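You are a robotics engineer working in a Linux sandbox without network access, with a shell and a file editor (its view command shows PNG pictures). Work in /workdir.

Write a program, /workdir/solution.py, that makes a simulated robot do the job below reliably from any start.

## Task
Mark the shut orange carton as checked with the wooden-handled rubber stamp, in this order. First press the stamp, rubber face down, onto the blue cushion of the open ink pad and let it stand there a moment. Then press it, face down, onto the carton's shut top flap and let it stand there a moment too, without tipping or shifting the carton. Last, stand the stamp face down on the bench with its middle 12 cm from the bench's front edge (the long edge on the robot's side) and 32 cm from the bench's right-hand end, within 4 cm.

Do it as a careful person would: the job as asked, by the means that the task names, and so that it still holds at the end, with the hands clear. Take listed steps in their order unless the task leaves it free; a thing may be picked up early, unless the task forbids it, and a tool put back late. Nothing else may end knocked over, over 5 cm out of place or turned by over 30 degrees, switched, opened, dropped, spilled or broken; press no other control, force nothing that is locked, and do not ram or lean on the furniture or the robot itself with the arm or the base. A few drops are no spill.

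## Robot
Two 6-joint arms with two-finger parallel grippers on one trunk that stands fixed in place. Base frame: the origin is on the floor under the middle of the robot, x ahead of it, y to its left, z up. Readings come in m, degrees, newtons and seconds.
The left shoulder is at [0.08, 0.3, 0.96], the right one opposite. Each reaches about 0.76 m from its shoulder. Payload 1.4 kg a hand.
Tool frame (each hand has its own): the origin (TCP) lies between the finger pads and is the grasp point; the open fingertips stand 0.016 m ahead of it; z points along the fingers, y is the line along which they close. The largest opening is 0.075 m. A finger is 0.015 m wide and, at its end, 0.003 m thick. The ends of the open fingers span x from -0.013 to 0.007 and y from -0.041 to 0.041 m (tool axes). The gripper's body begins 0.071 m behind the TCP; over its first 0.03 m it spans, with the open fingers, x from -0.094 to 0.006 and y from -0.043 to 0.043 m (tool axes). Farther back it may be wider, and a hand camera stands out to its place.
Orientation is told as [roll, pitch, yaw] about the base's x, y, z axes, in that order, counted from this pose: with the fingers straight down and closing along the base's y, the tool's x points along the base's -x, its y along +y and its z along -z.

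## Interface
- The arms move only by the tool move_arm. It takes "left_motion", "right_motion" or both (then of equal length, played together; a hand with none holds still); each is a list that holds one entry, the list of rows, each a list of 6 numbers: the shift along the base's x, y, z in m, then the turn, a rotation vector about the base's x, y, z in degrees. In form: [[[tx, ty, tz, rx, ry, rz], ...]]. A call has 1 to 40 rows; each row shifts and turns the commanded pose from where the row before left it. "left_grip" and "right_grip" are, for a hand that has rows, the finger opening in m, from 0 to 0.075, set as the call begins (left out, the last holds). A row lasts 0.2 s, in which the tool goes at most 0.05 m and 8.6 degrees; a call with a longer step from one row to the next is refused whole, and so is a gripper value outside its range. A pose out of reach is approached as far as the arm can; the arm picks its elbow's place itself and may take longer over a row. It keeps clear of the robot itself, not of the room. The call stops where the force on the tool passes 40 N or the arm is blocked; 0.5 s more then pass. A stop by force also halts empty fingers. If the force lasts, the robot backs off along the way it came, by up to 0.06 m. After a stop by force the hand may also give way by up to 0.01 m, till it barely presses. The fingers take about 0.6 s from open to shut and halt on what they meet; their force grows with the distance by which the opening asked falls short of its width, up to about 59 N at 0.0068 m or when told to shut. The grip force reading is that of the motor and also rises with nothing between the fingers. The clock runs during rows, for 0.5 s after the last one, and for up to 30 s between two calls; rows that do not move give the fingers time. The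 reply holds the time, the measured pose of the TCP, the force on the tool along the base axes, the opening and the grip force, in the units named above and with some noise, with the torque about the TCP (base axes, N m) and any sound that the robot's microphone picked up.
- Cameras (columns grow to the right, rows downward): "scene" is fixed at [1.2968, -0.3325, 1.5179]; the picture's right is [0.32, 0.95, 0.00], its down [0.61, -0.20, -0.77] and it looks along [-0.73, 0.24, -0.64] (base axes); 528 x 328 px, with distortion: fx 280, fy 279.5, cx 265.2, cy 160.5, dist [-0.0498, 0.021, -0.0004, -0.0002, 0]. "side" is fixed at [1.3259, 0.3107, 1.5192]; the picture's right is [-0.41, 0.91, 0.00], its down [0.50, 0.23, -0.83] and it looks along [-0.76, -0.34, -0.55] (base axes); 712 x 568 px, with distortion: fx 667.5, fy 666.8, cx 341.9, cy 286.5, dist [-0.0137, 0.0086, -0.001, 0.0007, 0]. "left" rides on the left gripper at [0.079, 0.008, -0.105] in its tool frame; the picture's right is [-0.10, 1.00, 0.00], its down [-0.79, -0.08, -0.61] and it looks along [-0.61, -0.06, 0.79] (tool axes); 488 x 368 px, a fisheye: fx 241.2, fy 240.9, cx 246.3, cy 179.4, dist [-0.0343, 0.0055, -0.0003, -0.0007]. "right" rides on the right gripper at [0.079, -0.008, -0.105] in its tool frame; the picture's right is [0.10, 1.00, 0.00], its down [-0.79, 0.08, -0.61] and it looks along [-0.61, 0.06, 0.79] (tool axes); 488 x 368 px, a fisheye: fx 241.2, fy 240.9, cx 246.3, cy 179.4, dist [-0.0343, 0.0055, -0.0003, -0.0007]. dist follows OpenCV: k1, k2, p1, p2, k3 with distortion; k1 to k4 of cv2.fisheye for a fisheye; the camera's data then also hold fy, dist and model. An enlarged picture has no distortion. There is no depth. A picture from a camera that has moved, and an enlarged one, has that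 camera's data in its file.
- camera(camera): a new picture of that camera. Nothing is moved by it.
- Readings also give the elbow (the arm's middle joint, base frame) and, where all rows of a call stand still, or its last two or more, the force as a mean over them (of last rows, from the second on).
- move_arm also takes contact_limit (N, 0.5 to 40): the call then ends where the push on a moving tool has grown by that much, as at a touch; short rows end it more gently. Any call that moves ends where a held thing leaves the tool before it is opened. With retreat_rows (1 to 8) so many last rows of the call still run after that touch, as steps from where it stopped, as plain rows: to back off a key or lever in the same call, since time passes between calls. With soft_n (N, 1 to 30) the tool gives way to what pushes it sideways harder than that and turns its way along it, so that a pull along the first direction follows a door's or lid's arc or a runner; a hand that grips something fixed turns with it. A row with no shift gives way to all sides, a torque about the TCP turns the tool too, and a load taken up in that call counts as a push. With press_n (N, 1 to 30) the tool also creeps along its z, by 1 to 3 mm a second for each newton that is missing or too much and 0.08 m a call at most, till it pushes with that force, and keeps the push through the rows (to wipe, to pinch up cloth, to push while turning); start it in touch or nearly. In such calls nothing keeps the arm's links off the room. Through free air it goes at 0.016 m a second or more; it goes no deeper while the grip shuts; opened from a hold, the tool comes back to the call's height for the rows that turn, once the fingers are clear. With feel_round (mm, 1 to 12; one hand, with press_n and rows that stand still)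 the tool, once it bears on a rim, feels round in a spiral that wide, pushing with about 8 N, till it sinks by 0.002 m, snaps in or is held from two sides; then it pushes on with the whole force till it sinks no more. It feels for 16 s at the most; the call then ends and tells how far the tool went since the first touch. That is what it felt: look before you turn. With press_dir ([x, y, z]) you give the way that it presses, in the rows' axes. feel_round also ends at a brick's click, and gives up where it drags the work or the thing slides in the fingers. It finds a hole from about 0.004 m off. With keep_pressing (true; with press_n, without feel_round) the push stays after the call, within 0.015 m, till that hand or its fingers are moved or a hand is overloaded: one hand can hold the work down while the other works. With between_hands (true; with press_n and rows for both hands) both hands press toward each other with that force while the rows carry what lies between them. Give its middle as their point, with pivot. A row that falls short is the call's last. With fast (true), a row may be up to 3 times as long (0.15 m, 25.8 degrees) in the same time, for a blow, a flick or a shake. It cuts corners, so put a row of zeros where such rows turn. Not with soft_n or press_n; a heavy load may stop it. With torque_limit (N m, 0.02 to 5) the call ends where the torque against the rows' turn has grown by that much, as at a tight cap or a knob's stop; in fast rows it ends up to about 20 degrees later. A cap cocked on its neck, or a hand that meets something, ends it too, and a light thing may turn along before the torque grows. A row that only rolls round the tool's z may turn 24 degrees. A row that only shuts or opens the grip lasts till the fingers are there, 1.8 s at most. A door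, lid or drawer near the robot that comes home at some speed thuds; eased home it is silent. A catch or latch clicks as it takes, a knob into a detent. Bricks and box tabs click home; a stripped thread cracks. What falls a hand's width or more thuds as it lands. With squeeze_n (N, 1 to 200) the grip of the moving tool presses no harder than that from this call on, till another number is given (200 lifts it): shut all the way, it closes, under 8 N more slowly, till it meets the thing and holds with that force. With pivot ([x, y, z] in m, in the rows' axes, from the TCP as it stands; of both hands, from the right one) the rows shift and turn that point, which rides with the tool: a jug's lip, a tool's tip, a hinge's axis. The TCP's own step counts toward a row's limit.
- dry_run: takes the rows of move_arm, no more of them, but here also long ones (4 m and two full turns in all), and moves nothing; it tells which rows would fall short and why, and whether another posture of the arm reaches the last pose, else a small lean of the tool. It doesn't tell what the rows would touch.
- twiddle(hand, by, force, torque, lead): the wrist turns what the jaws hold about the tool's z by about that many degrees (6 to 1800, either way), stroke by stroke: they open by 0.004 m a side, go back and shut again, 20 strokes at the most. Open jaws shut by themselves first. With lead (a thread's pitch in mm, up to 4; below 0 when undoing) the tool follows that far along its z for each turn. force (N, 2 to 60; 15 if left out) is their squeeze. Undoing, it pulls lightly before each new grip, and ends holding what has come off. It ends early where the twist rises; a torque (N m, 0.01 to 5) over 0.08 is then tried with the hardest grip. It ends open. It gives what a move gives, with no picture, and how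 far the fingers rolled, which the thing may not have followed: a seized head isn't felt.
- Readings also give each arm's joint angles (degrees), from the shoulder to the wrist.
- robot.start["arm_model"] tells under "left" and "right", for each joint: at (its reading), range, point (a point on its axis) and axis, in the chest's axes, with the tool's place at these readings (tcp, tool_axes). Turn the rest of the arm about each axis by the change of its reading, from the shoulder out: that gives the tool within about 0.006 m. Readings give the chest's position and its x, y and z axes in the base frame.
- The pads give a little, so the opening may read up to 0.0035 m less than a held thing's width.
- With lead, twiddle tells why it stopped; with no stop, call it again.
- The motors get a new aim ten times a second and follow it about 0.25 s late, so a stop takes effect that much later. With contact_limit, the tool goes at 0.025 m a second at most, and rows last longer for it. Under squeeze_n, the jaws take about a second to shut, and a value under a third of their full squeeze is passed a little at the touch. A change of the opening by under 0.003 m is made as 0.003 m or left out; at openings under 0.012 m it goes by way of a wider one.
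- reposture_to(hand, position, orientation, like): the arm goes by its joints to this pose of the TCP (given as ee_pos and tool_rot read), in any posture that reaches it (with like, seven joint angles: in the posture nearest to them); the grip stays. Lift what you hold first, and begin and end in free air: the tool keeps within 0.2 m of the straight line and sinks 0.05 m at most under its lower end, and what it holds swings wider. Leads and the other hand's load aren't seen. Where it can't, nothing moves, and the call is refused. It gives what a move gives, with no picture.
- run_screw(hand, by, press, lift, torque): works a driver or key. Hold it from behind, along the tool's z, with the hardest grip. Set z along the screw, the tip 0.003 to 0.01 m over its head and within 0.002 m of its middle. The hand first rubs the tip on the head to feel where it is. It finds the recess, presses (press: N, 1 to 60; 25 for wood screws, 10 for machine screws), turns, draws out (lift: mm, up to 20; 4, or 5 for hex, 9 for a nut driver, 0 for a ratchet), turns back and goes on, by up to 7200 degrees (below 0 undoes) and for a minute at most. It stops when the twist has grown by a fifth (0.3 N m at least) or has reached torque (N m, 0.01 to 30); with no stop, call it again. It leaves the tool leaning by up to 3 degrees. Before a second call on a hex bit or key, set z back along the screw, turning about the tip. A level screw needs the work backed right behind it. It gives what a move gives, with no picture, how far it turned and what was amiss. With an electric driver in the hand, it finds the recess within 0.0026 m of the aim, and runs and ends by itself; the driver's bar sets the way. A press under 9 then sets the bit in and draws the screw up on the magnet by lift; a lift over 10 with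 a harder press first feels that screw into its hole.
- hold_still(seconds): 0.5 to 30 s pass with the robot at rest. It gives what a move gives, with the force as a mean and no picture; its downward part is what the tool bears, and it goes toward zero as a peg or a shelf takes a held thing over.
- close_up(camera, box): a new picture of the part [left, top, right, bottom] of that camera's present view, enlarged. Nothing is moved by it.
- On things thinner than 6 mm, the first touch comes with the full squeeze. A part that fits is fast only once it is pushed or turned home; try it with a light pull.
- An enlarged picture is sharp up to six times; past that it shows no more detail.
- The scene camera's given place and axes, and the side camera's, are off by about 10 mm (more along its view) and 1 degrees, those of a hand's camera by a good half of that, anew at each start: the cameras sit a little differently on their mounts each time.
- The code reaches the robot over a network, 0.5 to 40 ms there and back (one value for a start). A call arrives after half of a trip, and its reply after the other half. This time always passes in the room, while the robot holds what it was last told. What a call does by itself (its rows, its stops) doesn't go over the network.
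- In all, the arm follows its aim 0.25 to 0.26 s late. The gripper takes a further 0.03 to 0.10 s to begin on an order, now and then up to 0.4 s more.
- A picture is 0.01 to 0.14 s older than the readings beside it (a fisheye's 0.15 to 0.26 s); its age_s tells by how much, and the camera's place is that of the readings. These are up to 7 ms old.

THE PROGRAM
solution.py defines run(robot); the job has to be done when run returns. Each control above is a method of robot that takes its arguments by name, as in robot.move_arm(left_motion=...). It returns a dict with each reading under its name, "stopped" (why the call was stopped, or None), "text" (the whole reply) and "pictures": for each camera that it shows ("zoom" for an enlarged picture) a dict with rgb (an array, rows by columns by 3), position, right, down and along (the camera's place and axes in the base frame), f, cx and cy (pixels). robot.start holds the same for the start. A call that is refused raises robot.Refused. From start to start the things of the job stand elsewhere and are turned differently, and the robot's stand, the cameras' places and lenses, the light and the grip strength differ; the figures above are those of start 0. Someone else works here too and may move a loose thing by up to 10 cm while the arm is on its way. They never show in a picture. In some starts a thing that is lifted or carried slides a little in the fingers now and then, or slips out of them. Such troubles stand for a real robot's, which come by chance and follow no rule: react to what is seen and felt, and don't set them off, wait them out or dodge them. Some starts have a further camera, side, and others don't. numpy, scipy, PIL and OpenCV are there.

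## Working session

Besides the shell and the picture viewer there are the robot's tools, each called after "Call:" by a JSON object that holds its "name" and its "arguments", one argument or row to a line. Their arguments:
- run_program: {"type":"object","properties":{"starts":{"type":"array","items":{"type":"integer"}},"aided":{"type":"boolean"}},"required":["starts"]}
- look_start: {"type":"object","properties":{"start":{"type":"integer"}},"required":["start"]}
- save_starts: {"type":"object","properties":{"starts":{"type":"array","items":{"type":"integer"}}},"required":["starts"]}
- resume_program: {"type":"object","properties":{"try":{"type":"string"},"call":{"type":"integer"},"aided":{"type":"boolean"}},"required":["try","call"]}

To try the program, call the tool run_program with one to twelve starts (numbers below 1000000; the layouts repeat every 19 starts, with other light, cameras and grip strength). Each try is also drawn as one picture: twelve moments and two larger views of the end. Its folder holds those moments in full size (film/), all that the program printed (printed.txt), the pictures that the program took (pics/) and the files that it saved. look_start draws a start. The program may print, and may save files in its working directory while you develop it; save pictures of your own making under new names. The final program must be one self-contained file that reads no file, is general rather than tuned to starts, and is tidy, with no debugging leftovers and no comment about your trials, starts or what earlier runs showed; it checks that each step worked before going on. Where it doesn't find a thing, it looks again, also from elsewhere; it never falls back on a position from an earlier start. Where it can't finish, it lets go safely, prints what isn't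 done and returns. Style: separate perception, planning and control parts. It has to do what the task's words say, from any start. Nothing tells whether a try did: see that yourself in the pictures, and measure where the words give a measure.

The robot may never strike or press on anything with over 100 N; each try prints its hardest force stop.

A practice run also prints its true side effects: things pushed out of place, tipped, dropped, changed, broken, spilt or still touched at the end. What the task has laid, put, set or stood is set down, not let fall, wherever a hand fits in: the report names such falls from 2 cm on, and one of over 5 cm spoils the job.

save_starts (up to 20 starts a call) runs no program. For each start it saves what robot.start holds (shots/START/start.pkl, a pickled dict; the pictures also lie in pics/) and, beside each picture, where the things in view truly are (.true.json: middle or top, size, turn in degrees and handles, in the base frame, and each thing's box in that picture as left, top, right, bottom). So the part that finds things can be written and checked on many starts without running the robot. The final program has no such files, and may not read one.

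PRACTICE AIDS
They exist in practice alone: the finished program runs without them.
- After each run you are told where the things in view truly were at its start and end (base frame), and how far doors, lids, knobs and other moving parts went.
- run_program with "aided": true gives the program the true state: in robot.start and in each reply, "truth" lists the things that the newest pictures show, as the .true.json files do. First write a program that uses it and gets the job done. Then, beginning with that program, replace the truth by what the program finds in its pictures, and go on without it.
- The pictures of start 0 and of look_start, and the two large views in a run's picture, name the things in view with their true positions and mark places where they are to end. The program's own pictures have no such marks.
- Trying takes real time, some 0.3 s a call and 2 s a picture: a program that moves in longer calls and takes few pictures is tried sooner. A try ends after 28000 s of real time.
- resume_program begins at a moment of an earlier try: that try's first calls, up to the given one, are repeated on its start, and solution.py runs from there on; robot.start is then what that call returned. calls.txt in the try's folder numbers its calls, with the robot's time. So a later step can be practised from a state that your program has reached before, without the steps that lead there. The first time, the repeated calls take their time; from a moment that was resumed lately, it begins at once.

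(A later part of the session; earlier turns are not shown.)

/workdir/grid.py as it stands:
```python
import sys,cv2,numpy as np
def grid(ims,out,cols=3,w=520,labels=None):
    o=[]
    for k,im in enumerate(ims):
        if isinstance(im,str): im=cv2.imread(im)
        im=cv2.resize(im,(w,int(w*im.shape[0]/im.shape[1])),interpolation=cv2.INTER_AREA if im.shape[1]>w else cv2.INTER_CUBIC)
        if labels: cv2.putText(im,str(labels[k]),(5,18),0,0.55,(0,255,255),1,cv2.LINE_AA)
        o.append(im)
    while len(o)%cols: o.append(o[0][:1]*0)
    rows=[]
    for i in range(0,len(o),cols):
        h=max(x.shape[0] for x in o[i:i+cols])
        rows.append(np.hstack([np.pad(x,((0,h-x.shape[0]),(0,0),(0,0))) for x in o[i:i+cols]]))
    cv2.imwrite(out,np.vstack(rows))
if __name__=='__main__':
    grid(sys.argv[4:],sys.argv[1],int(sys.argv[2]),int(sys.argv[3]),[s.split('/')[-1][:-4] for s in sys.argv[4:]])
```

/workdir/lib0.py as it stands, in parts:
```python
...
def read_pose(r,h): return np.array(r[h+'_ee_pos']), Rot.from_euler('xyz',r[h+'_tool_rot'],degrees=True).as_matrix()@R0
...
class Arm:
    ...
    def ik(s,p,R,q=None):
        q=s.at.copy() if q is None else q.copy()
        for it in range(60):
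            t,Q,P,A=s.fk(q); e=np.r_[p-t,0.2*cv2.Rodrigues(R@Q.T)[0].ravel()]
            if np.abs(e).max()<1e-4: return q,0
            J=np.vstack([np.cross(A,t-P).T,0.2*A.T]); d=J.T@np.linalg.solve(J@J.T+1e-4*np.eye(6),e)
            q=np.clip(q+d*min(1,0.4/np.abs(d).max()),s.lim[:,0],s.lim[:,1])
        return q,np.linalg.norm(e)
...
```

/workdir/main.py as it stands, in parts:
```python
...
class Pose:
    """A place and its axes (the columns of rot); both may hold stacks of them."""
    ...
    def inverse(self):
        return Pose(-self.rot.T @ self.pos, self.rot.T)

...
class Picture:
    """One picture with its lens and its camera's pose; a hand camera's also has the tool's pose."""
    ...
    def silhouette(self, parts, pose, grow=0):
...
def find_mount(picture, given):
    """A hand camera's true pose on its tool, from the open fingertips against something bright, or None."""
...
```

View /workdir/start0/pics/000_side.png

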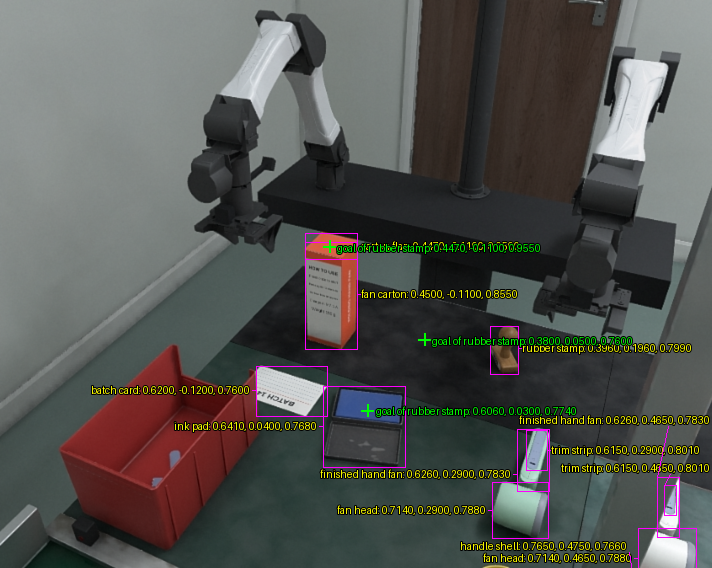

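```bash
cd /workdir && cat > lag.py <<'E'
import pickle,numpy as np
from lib0 import *
np.set_printoptions(precision=2,suppress=True,linewidth=170)
for s in (8,11):
    log,st=pickle.load(open(f'runs/007_start{s}/log.pkl','rb')); A=Arm(st,'left'); prev=None
    for e in log[10:]:
        qc,_=A.ik(e['p'],e['R']); qm,_=A.ik(*read_pose(e['h'],'left'),qc); q0,_=A.ik(*read_pose(e['s'],'left'),qc)
        if prev is not None: print(e['tag'][:4],'step',np.degrees(qc-prev).round(0),'lag',np.degrees(qc-qm),'creep',np.degrees(qm-q0).round(1),e['h']['left_mean force'],e['s']['stopped'])
        prev=qc
    print()
E
python lag.py; cat runs/007_start8/printed.txt | head -20; cat runs/007_start8/calls.txt | head -5; cat err.py | head -60
```

```text
free step [ 4. -0.  3.  3.  4.  2.] lag [0.07 0.41 0.02 0.13 0.22 0.16] creep [-0. -0. -0.  0. -0. -0.] [-2.21, 1.02, -0.54] None
free step [ -9.  -8.   7.  -4. -11. -15.] lag [-0.23 -0.51  0.63 -0.59 -0.3  -0.18] creep [0. 0. 0. 0. 0. 0.] [2.62, -0.71, 0.45] None
free step [ 1.  3. -4.  2.  4.  3.] lag [ 0.29  0.58 -0.51  0.4   0.51  0.48] creep [-0.  0. -0.  0. -0. -0.] [-3.16, 1.09, -1.2] None
free step [  4.   7. -13.   6.   4.   6.] lag [ 0.21  0.5  -0.58  0.42  0.24  0.33] creep [ 0. -0. -0.  0.  0.  0.] [-4.19, 1.04, -1.67] None
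free step [-1. -2.  0.  8.  3.  5.] lag [-0.16 -0.42 -0.14  0.4   0.44  0.39] creep [-0. -0. -0.  0. -0. -0.] [0.52, -0.64, -1.16] None
free step [ -2.  -0.  17. -30.  -2.  -6.] lag [-0.27  0.23  0.9  -0.83 -0.41 -0.26] creep [-0. -0.  0. -0. -0. -0.] [0.53, -0.92, 1.85] None
free step [-1. -8. -8. 24. -1.  8.] lag [-0.23 -0.35 -0.44  0.35 -0.16  0.46] creep [-0.   0.  -0.1  0.  -0.  -0. ] [-1.05, -0.44, -2.07] None
free step [  0.  10.  -3.  -7.  -3. -11.] lag [-0.1   0.42 -0.45 -0.18 -0.36 -0.21] creep [-0.  0. -0.  0. -0. -0.] [-4.22, 0.02, -1.0] None
free step [ -1. -13.  11.  -2.  -7.   5.] lag [-0.09 -0.46  0.38  0.07 -0.15  0.38] creep [-0.  0.  0. -0. -0. -0.] [2.85, -0.67, 1.17] None
free step [  2.   8. -11.   1.   2.   1.] lag [ 0.11  0.37 -0.57  0.37  0.22  0.53] creep [ 0. -0. -0.  0.  0.  0.] [-3.79, 0.5, -1.69] None
free step [ 4.  1. -6. 13.  8.  5.] lag [ 0.42  0.29 -0.45  0.37  0.75  0.58] creep [-0.   0.  -0.  -0.  -0.1 -0.1] [-2.58, 1.15, -1.14] None
free step [  1.   6.   8. -18.  -2.  -6.] lag [ 0.29  0.46  0.54 -0.59 -0.03 -0.29] creep [ 0.   0.  -0.1  0.1  0.  -0. ] [0.28, 0.35, 1.68] None
far step [  1.  33. -29. -26.   1.   1.] lag [ 0.28  0.61  0.05 -1.24  0.51 -0.02] creep [ 0. -0. -0.  0.  0.  0.] [-5.73, 1.28, 0.49] None
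far step [ 1.  1. -4.  3.  1.  6.] lag [ 0.23  0.96 -0.9   0.84  0.37  0.53] creep [ 0.  0. -0.  0.  0.  0.] [-5.17, 1.2, -0.28] None
far step [-1. -3.  8. -3.  0. -8.] lag [-0.28 -1.24  0.21 -0.77  0.23 -0.38] creep [-0.  -0.   0.1 -0.2 -0.   0. ] [3.82, -1.06, -1.78] None
far step [ 2. -2.  3.  0.  1.  2.] lag [ 0.24 -0.62  0.02 -0.24  0.29  0.15] creep [ 0.   0.  -0.1  0.1  0.   0. ] [5.37, -0.43, -0.91] None
far step [ -1.   6. -18.  11.  -4.   1.] lag [-0.28  0.63 -0.54  0.53 -0.2   0.36] creep [-0.   0.1 -0.2  0.1 -0.  -0. ] [-6.96, 0.55, -0.6] None
far step [-3. -5.  9. -3. -1. -6.] lag [-0.12 -0.71 -0.17  0.13 -0.23 -0.29] creep [0. 0. 0. 0. 0. 0.] [4.8, -1.06, -0.46] None
far step [ 2.  5. -5. -1.  6. 11.] lag [ 0.29  0.63 -0.49 -0.19  0.45  0.27] creep [ 0.  -0.   0.1 -0.2  0.  -0. ] [-5.53, 1.19, 0.39] None
far step [-1. -3.  5. -6. -1. -7.] lag [-0.18 -1.13  0.12 -0.32 -0.1  -0.42] creep [ 0.  0. -0.  0.  0.  0.] [4.65, -1.01, -1.44] None
far step [ 1.  3. -1. -1. -0.  7.] lag [ 0.24  0.73 -0.33 -0.25 -0.1   0.29] creep [ 0.  -0.   0.1 -0.2  0.  -0. ] [-4.94, 1.18, 0.72] None
far step [-2. -5.  3.  6. -3. -6.] lag [-0.21 -0.88  0.12  0.59 -0.47 -0.57] creep [-0. -0.  0. -0. -0. -0.] [5.44, -1.03, -0.75] None
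free step [-12. -26.  24.  33.   1.   1.] lag [-0.09 -0.69  0.07  0.72 -0.05 -0.08] creep [-0. -0.  0. -0. -0. -0.] [3.93, -0.42, 0.04] None
pres step [  0.  10.  12. -22.   0.   0.] lag [-0.09  0.42  0.16 -0.18 -0.05 -0.08] creep [-0.  0.  0. -0. -0. -0.] [-0.15, -0.47, 1.8] None
pres step [ 0.  3.  1. -4. -0. -0.] lag [-0.16  0.2   0.3  -0.31 -0.08 -0.14] creep [-0. -0.  0. -0. -0. -0.] [0.0, -0.31, 1.49] None
pres step [ 0.  2.  1. -2. -0.  0.] lag [-0.14  0.4   0.19 -0.18 -0.07 -0.13] creep [-0. -0.  0. -0. -0. -0.] [0.11, -0.14, 1.63] None
pres step [ 0.  2.  0. -2.  0.  0.] lag [-0.08  0.42  0.43 -0.54 -0.09 -0.16] creep [-0.   0.  -0.1  0.1 -0.  -0. ] [0.45, -0.6, 1.81] None
pres step [ 0.  2.  0. -2.  0.  0.] lag [-0.1   0.47  0.22 -0.39 -0.05 -0.08] creep [-0.  0.  0. -0. -0. -0.] [-0.65, -0.29, 1.86] None
pres step [ 0.  2.  0. -2.  0.  0.] lag [-0.09  1.4   0.51 -1.52 -0.04 -0.08] creep [0. 0. 0. 0. 0. 0.] [-3.1, -0.61, 7.6] None
pres step [ 0.  2.  0. -2.  0.  0.] lag [-0.05  3.11  0.62 -3.23 -0.08 -0.13] creep [-0. -0.  0. -0. -0. -0.] [-6.79, -1.09, 15.3] None
pres step [-0.  2.  0. -2. -0. -0.] lag [-0.09  4.86  0.68 -4.94 -0.09 -0.16] creep [0. 0. 0. 0. 0. 0.] [-11.24, -1.3, 22.79] None
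pres step [-0.  2.  0. -2. -0. -0.] lag [-0.06  6.57  0.61 -6.57 -0.03 -0.05] creep [0. 0. 0. 0. 0. 0.] [-16.49, -1.51, 31.01] None
pres step [ 0. -4. -0.  4.  0.  0.] lag [-0.09  3.14  0.52 -3.06 -0.04 -0.08] creep [-0.1 -0.   0.  -0.  -0.  -0.1] [-7.13, -0.85, 15.27] None
pres step [-0. -3. -1.  4. -0. -0.] lag [-0.12 -0.17 -0.07  0.83 -0.06 -0.1 ] creep [-0.  0. -0. -0. -0. -0.] [0.29, -0.31, -0.12] None
pres step [-0. -5. -1.  6. -0. -0.] lag [-0.15 -0.77 -0.37  0.64 -0.07 -0.13] creep [-0.  0. -0.  0. -0. -0.] [-0.05, -0.22, -1.99] None
pres step [ -0. -11. -10.  22.  -0.  -0.] lag [-0.06 -0.67 -0.41  0.48 -0.08 -0.14] creep [-0.  0. -0.  0. -0. -0.] [0.87, -0.29, -1.57] None

free step [ 4. -0.  3.  3.  4.  2.] lag [ 0.23  0.39 -0.28  0.65  0.25  0.21] creep [-0.  -0.   0.1  0.1 -0.  -0. ] [-0.08, 0.77, 0.33] None
free step [ -9.  -8.   7.  -4. -11. -15.] lag [-0.31 -0.38  0.02  0.05 -0.7  -0.55] creep [0. 0. 0. 0. 0. 0.] [3.63, -0.27, 0.96] None
free step [ 1.  3. -4.  2.  4.  3.] lag [ 0.02  0.6  -0.86  0.79  0.03  0.28] creep [-0.  0. -0.  0. -0. -0.] [-3.88, 0.59, -1.04] None
free step [  4.   7. -13.   6.   4.   6.] lag [ 0.02  0.46 -0.53  0.22  0.2   0.21] creep [-0.  0. -0.  0. -0. -0.] [-3.78, 1.2, -1.65] None
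free step [-1. -2.  0.  8.  3.  5.] lag [-0.53 -0.52 -0.14  0.59  0.04  0.26] creep [ 0.  -0.  -0.   0.   0.1  0. ] [2.7, -0.8, -0.01] None
free step [ -2.  -0.  17. -30.  -2.  -6.] lag [-0.22  0.02  0.58 -0.5  -0.57 -0.28] creep [ 0.   0.   0.  -0.   0.1  0.1] [1.36, -0.97, 1.39] None
free step [-1. -8. -8. 24. -1.  8.] lag [-0.03 -0.58 -0.58  0.61 -0.25  0.68] creep [ 0.  -0.1  0.1 -0.1  0.  -0. ] [0.29, -0.54, -2.1] None
free step [  0.  10.  -3.  -7.  -3. -11.] lag [ 0.09  0.54 -0.58 -0.19 -0.3  -0.37] creep [-0.  0. -0.  0. -0. -0.] [-3.96, 0.19, -0.84] None
free step [ -1. -13.  11.  -2.  -7.   5.] lag [-0.24 -0.71  0.4  -0.3  -0.41  0.59] creep [ 0. -0.  0. -0.  0.  0.] [2.68, -0.39, 0.7] None
free step [  2.   8. -11.   1.   2.   1.] lag [ 0.33  0.35 -0.43  0.56  0.36  0.47] creep [-0.  0. -0.  0. -0. -0.] [-4.3, 0.99, -1.79] None
free step [ 4.  1. -6. 13.  8.  5.] lag [ 0.37  0.32 -0.51  0.39  0.71  0.54] creep [ 0.  -0.1  0.1 -0.1  0.  -0. ] [-3.53, 0.84, -2.06] None
free step [  1.   6.   8. -18.  -2.  -6.] lag [ 0.32  0.58  0.27 -0.33 -0.24 -0.41] creep [ 0. -0.  0. -0.  0.  0.] [-0.36, 0.28, 1.74] None
far step [  1.  33. -29. -26.   1.   1.] lag [ 0.1   1.29 -1.54  0.28 -0.1   0.17] creep [ 0.1 -0.  -0.   0.   0.1 -0. ] [-6.33, 1.08, 0.32] None
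far step [ 1.  1. -4.  3.  1.  6.] lag [ 0.13  1.06 -1.13  0.87  0.12  0.4 ] creep [ 0.   0.  -0.1  0.   0.   0. ] [-6.08, 1.67, 0.03] None
far step [-1. -3.  8. -3.  0. -8.] lag [-0.12 -1.29  0.06 -0.48  0.3  -0.4 ] creep [ 0.   0.  -0.   0.   0.1  0.1] [6.14, -1.24, -1.59] None
far step [ 2. -2.  3.  0.  1.  2.] lag [ 0.24 -0.49 -0.21  0.07  0.44  0.38] creep [-0.   0.  -0.1  0.2 -0.1 -0.1] [5.33, -0.66, -0.39] None
far step [ -1.   6. -18.  11.  -4.   1.] lag [-0.25  1.01 -0.85  0.84 -0.38  0.36] creep [-0. -0.  0. -0. -0. -0.] [-6.32, 0.75, -0.06] None
far step [-3. -5.  9. -3. -1. -6.] lag [-0.01 -1.26  0.06 -0.46 -0.11 -0.13] creep [ 0.  -0.   0.1 -0.2 -0.   0. ] [5.55, -0.85, -1.01] None
far step [ 2.  5. -5. -1.  6. 11.] lag [ 0.11  0.8  -0.56  0.11  0.17  0.16] creep [-0.   0.  -0.1  0.2 -0.   0. ] [-5.45, 1.5, 0.42] None
far step [-1. -3.  5. -6. -1. -7.] lag [-0.26 -1.53  0.69 -0.98 -0.48 -0.47] creep [-0. -0. -0.  0. -0. -0.] [6.41, -1.69, -1.26] None
far step [ 1.  3. -1. -1. -0.  7.] lag [ 0.09  0.85 -0.46  0.17 -0.35  0.21] creep [ 0.  0.  0. -0.  0.  0.] [-1.78, 0.45, 1.16] None
far step [-2. -5.  3.  6. -3. -6.] lag [-0.13 -0.73 -0.1   0.45 -0.27 -0.29] creep [-0.   0.  -0.1  0.2 -0.  -0. ] [3.82, -1.09, -0.75] None
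free step [-12. -26.  24.  33.   1.   1.] lag [-0.06 -0.46 -0.06  0.62  0.07 -0.23] creep [-0. -0.  0. -0. -0. -0.] [4.02, 0.14, 0.18] None
pres step [ -0.  10.  12. -22.  -0.  -0.] lag [-0.06  0.65  0.29 -0.14  0.07 -0.23] creep [-0. -0.  0. -0. -0. -0.] [0.29, -0.04, 1.8] None
pres step [-0.  3.  1. -4. -0. -0.] lag [-0.01  0.75  0.1  -0.15  0.1  -0.18] creep [ 0.  -0.   0.1 -0.2  0.   0. ] [0.08, -0.33, 1.96] None
pres step [ 0.  2.  1. -2. -0. -0.] lag [ 0.01  0.56  0.09 -0.06  0.11 -0.16] creep [-0. -0.  0. -0. -0. -0.] [0.4, -0.06, 1.81] None
pres step [ 0.  2.  0. -2.  0.  0.] lag [-0.04  0.56  0.27 -0.23  0.08 -0.21] creep [-0.  0.  0. -0. -0. -0.] [-0.59, -0.21, 1.88] None
pres step [ 0.  2.  0. -2.  0.  0.] lag [-0.08  1.45  0.44 -1.09  0.06 -0.24] creep [0. 0. 0. 0. 0. 0.] [-1.32, 0.11, 6.97] None
pres step [ 0.  2.  0. -2.  0.  0.] lag [ 0.03  2.99  0.64 -2.72  0.11 -0.15] creep [-0. -0.  0. -0. -0. -0.] [-4.17, -0.65, 13.62] None
pres step [ 0.  2.  0. -2.  0.  0.] lag [ 0.01  4.61  0.8  -4.51  0.06 -0.25] creep [ 0.  -0.   0.  -0.   0.1  0.1] [-7.86, -0.87, 20.41] None
pres step [ 0.  2.  0. -2.  0.  0.] lag [ 0.01  6.19  0.95 -6.24  0.05 -0.25] creep [ 0. -0.  0. -0.  0.  0.] [-12.59, -1.34, 27.6] None
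pres step [-0.  2.  0. -2. -0. -0.] lag [ 0.03  7.38  0.97 -7.94  0.06 -0.24] creep [0. 0. 0. 0. 0. 0.] [-15.13, -1.21, 32.89] None
pres step [ 0. -4. -0.  4.  0.  0.] lag [ 0.07  4.59  0.8  -4.49  0.19 -0.2 ] creep [0. 0. 0. 0. 0. 0.] [-7.98, -0.78, 19.94] None
pres step [-0. -3. -1.  4. -0. -0.] lag [ 0.02  1.5   0.4  -1.    0.21 -0.15] creep [0. 0. 0. 0. 0. 0.] [-2.19, -0.31, 5.46] None
pres step [-0. -5. -1.  6. -0. -0.] lag [-0.02 -0.79 -0.35  0.23  0.19 -0.19] creep [ 0.  -0.   0.1 -0.1  0.   0. ] [0.0, -0.17, -2.4] None
pres step [ -0. -11. -10.  22.  -0.  -0.] lag [-0.11 -0.37 -0.87  0.64  0.19 -0.19] creep [ 0.  -0.1  0.1 -0.1  0.   0. ] [0.25, 0.22, -2.2] None

time_s: 29.4
left_ee_pos: [0.5002, 0.2492, 0.9748]
left_tool_rot: [0.2, -45.6, -8.0]
left_force: [2.0, -1.4, 2.6]
left_moment: [0.0, 0.1, 0.1]
left_gripper_width: 0.0751
left_gripper_force: 0.0
left_joint angles: [6.3, 7.6, 0.0, 107.0, 19.9, 89.0, -1.2]
left_elbow: [0.1139, 0.2939, 1.2221]
right_ee_pos: [0.3066, -0.2998, 0.8844]
right_tool_rot: [-0.3, -0.4, 0.6]
right_force: [0.1, 0.1, 0.4]
right_moment: [0.02, 0.04,
1 2.5 s move_arm
2 4.0 s hold_still
3 5.5 s move_arm
4 7.1 s hold_still
5 8.4 s move_arm
from p0 import *; from grid import grid
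np.set_printoptions(precision=1,suppress=True,linewidth=160)
ims=[];lab=[]
for s in (1,2,4,5,6,11):
    L=pickle.load(open(f'runs/005_start{s}/log.pkl','rb')); off={}
    for e in L:
        if e['tag']=='tipsz':
            o,g,res=mount(e); off[e['cam']]=o-g; print(s,e['cam'],'mount',1000*o,'given',1000*g,'res',np.array(res)*1000)
    for e in L:
        if e['cam']=='scene' or e['tag'] not in('corner1','survey','survey0','survey1','carton60','pad60','stamp55','stamp35'): continue
        c=e['pic']; p,R=read_pose(e['state'],e['cam']); M=np.array([c['right'],c['down'],c['along']]); T=e['T']; pos=c['position']+R@off[e['cam']]
        obs=[]
        for name,key,parts,h in(('stamp',('rubber stamp',False),STAMP,.03),('carton',('fan carton',False),CARTON,.17),('pad',('ink pad',True),CUSH,.014)):
            P=np.array(T[key].get('centre',T[key].get('top'))); P[2]=.76; u=project(c,P+[0,0,h])[0]
            m=mask(c['rgb'],name); b=near_blob(m,u)
            if b is None: continue
            obs.append((name,Outline(c,b,name!='stamp'),parts,rz(np.radians(T[key]['yaw'])),P))
        if not obs: continue
        def pose(x,Q,P): D=rv(x[:3]); Mt=M@D.T; return Mt@Q,Mt@(P-(p+x[3:]+D@(pos-p)))
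        x,r,sd=solve(lambda x:np.concatenate([o.res(parts,*pose(x,Q,P)) for _,o,parts,Q,P in obs]),np.zeros(6),[.06]*3+[.008]*3)
        print(f"   {e['cam']:5s} {e['tag']:9s}",''.join(o[0][0] for o in obs).ljust(3),'rot(tool)',R.T@x[:3]*57.3,'tcp',x[3:]*1000,'sd',sd[:3].max().round(3)*57.3//.1/10,(sd[3:].max()*1000).round(1),'in',(abs(r)<1.5).mean().round(2))
        im=c['rgb'][:,:,::-1].copy()
        for _,o,parts,Q,P in obs: draw(c,parts,*pose(x,Q,P),im)
        ims.append(im); lab.append(f"{s} {e['tag']}")
grid(ims[8:20],'v/a.png',4,400,lab[8:20])
```

```bash
cd /workdir && cat > fing.py <<'E'
import main as m, pickle, numpy as np, cv2
from lib0 import read_pose
from grid import grid
L=pickle.load(open('runs/004_start0/log.pkl','rb')); print([(i,e['tag'],e['cam']) for i,e in enumerate(L)])
def finger(w):
    pts=np.array([[x,y,z] for z,xs,ys in((0.016,(-.010,.005),(0,.003)),(-0.03,(-.025,.007),(0,.012)),(-0.071,(-.05,.007),(0,.028))) for x in xs for y in ys])
    return [(pts+[0,w/2,0])*[1,s,1] for s in(1,-1)]
ims=[]
L5=pickle.load(open('runs/005_start2/log.pkl','rb')); mounts={}
for e in L5:
    if e['tag']=='tipsz':
        tool=m.Pose(*read_pose(e['state'],e['cam'])); P=m.Picture(e['pic']); mounts[e['cam']]=m.find_mount(P,tool.inverse()@P.pose)
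for e in L5:
    if e['tag'] in('tips','stamp35') and e['cam']!='scene':
        tool=m.Pose(*read_pose(e['state'],e['cam'])); P=m.Picture(e['pic'],tool@mounts[e['cam']]); im=P.rgb[:,:,::-1].copy()
        s=P.silhouette(finger(e['state'][e['cam']+'_gripper_width']),tool); cs,_=cv2.findContours(s,0,1); cv2.drawContours(im,cs,-1,(0,255,0)); ims.append(im)
for e in [e for e in L if e['cam']=='left'][-3:]:
    ims.append(e['pic']['rgb'][:,:,::-1].copy())
grid(ims,'v/a.png',3,488)
E
python fing.py
```

```text
[(0, 'righthand', 'left'), (1, 'righthand', 'left'), (2, 'hover', 'left'), (3, 'hover', 'left'), (4, 'pre', 'left'), (5, 'pre', 'left'), (6, 'at', 'left'), (7, 'at', 'left'), (8, 'at', 'side'), (9, 'shut', 'left'), (10, 'shut', 'left'), (11, 'shut', 'side'), (12, 'lift', 'left'), (13, 'pad0.05', 'left'), (14, 'pad0.025', 'left'), (15, 'up', 'left'), (16, 'carton', 'left'), (17, 'pressed', 'left'), (18, 'pressed', 'side')]
```

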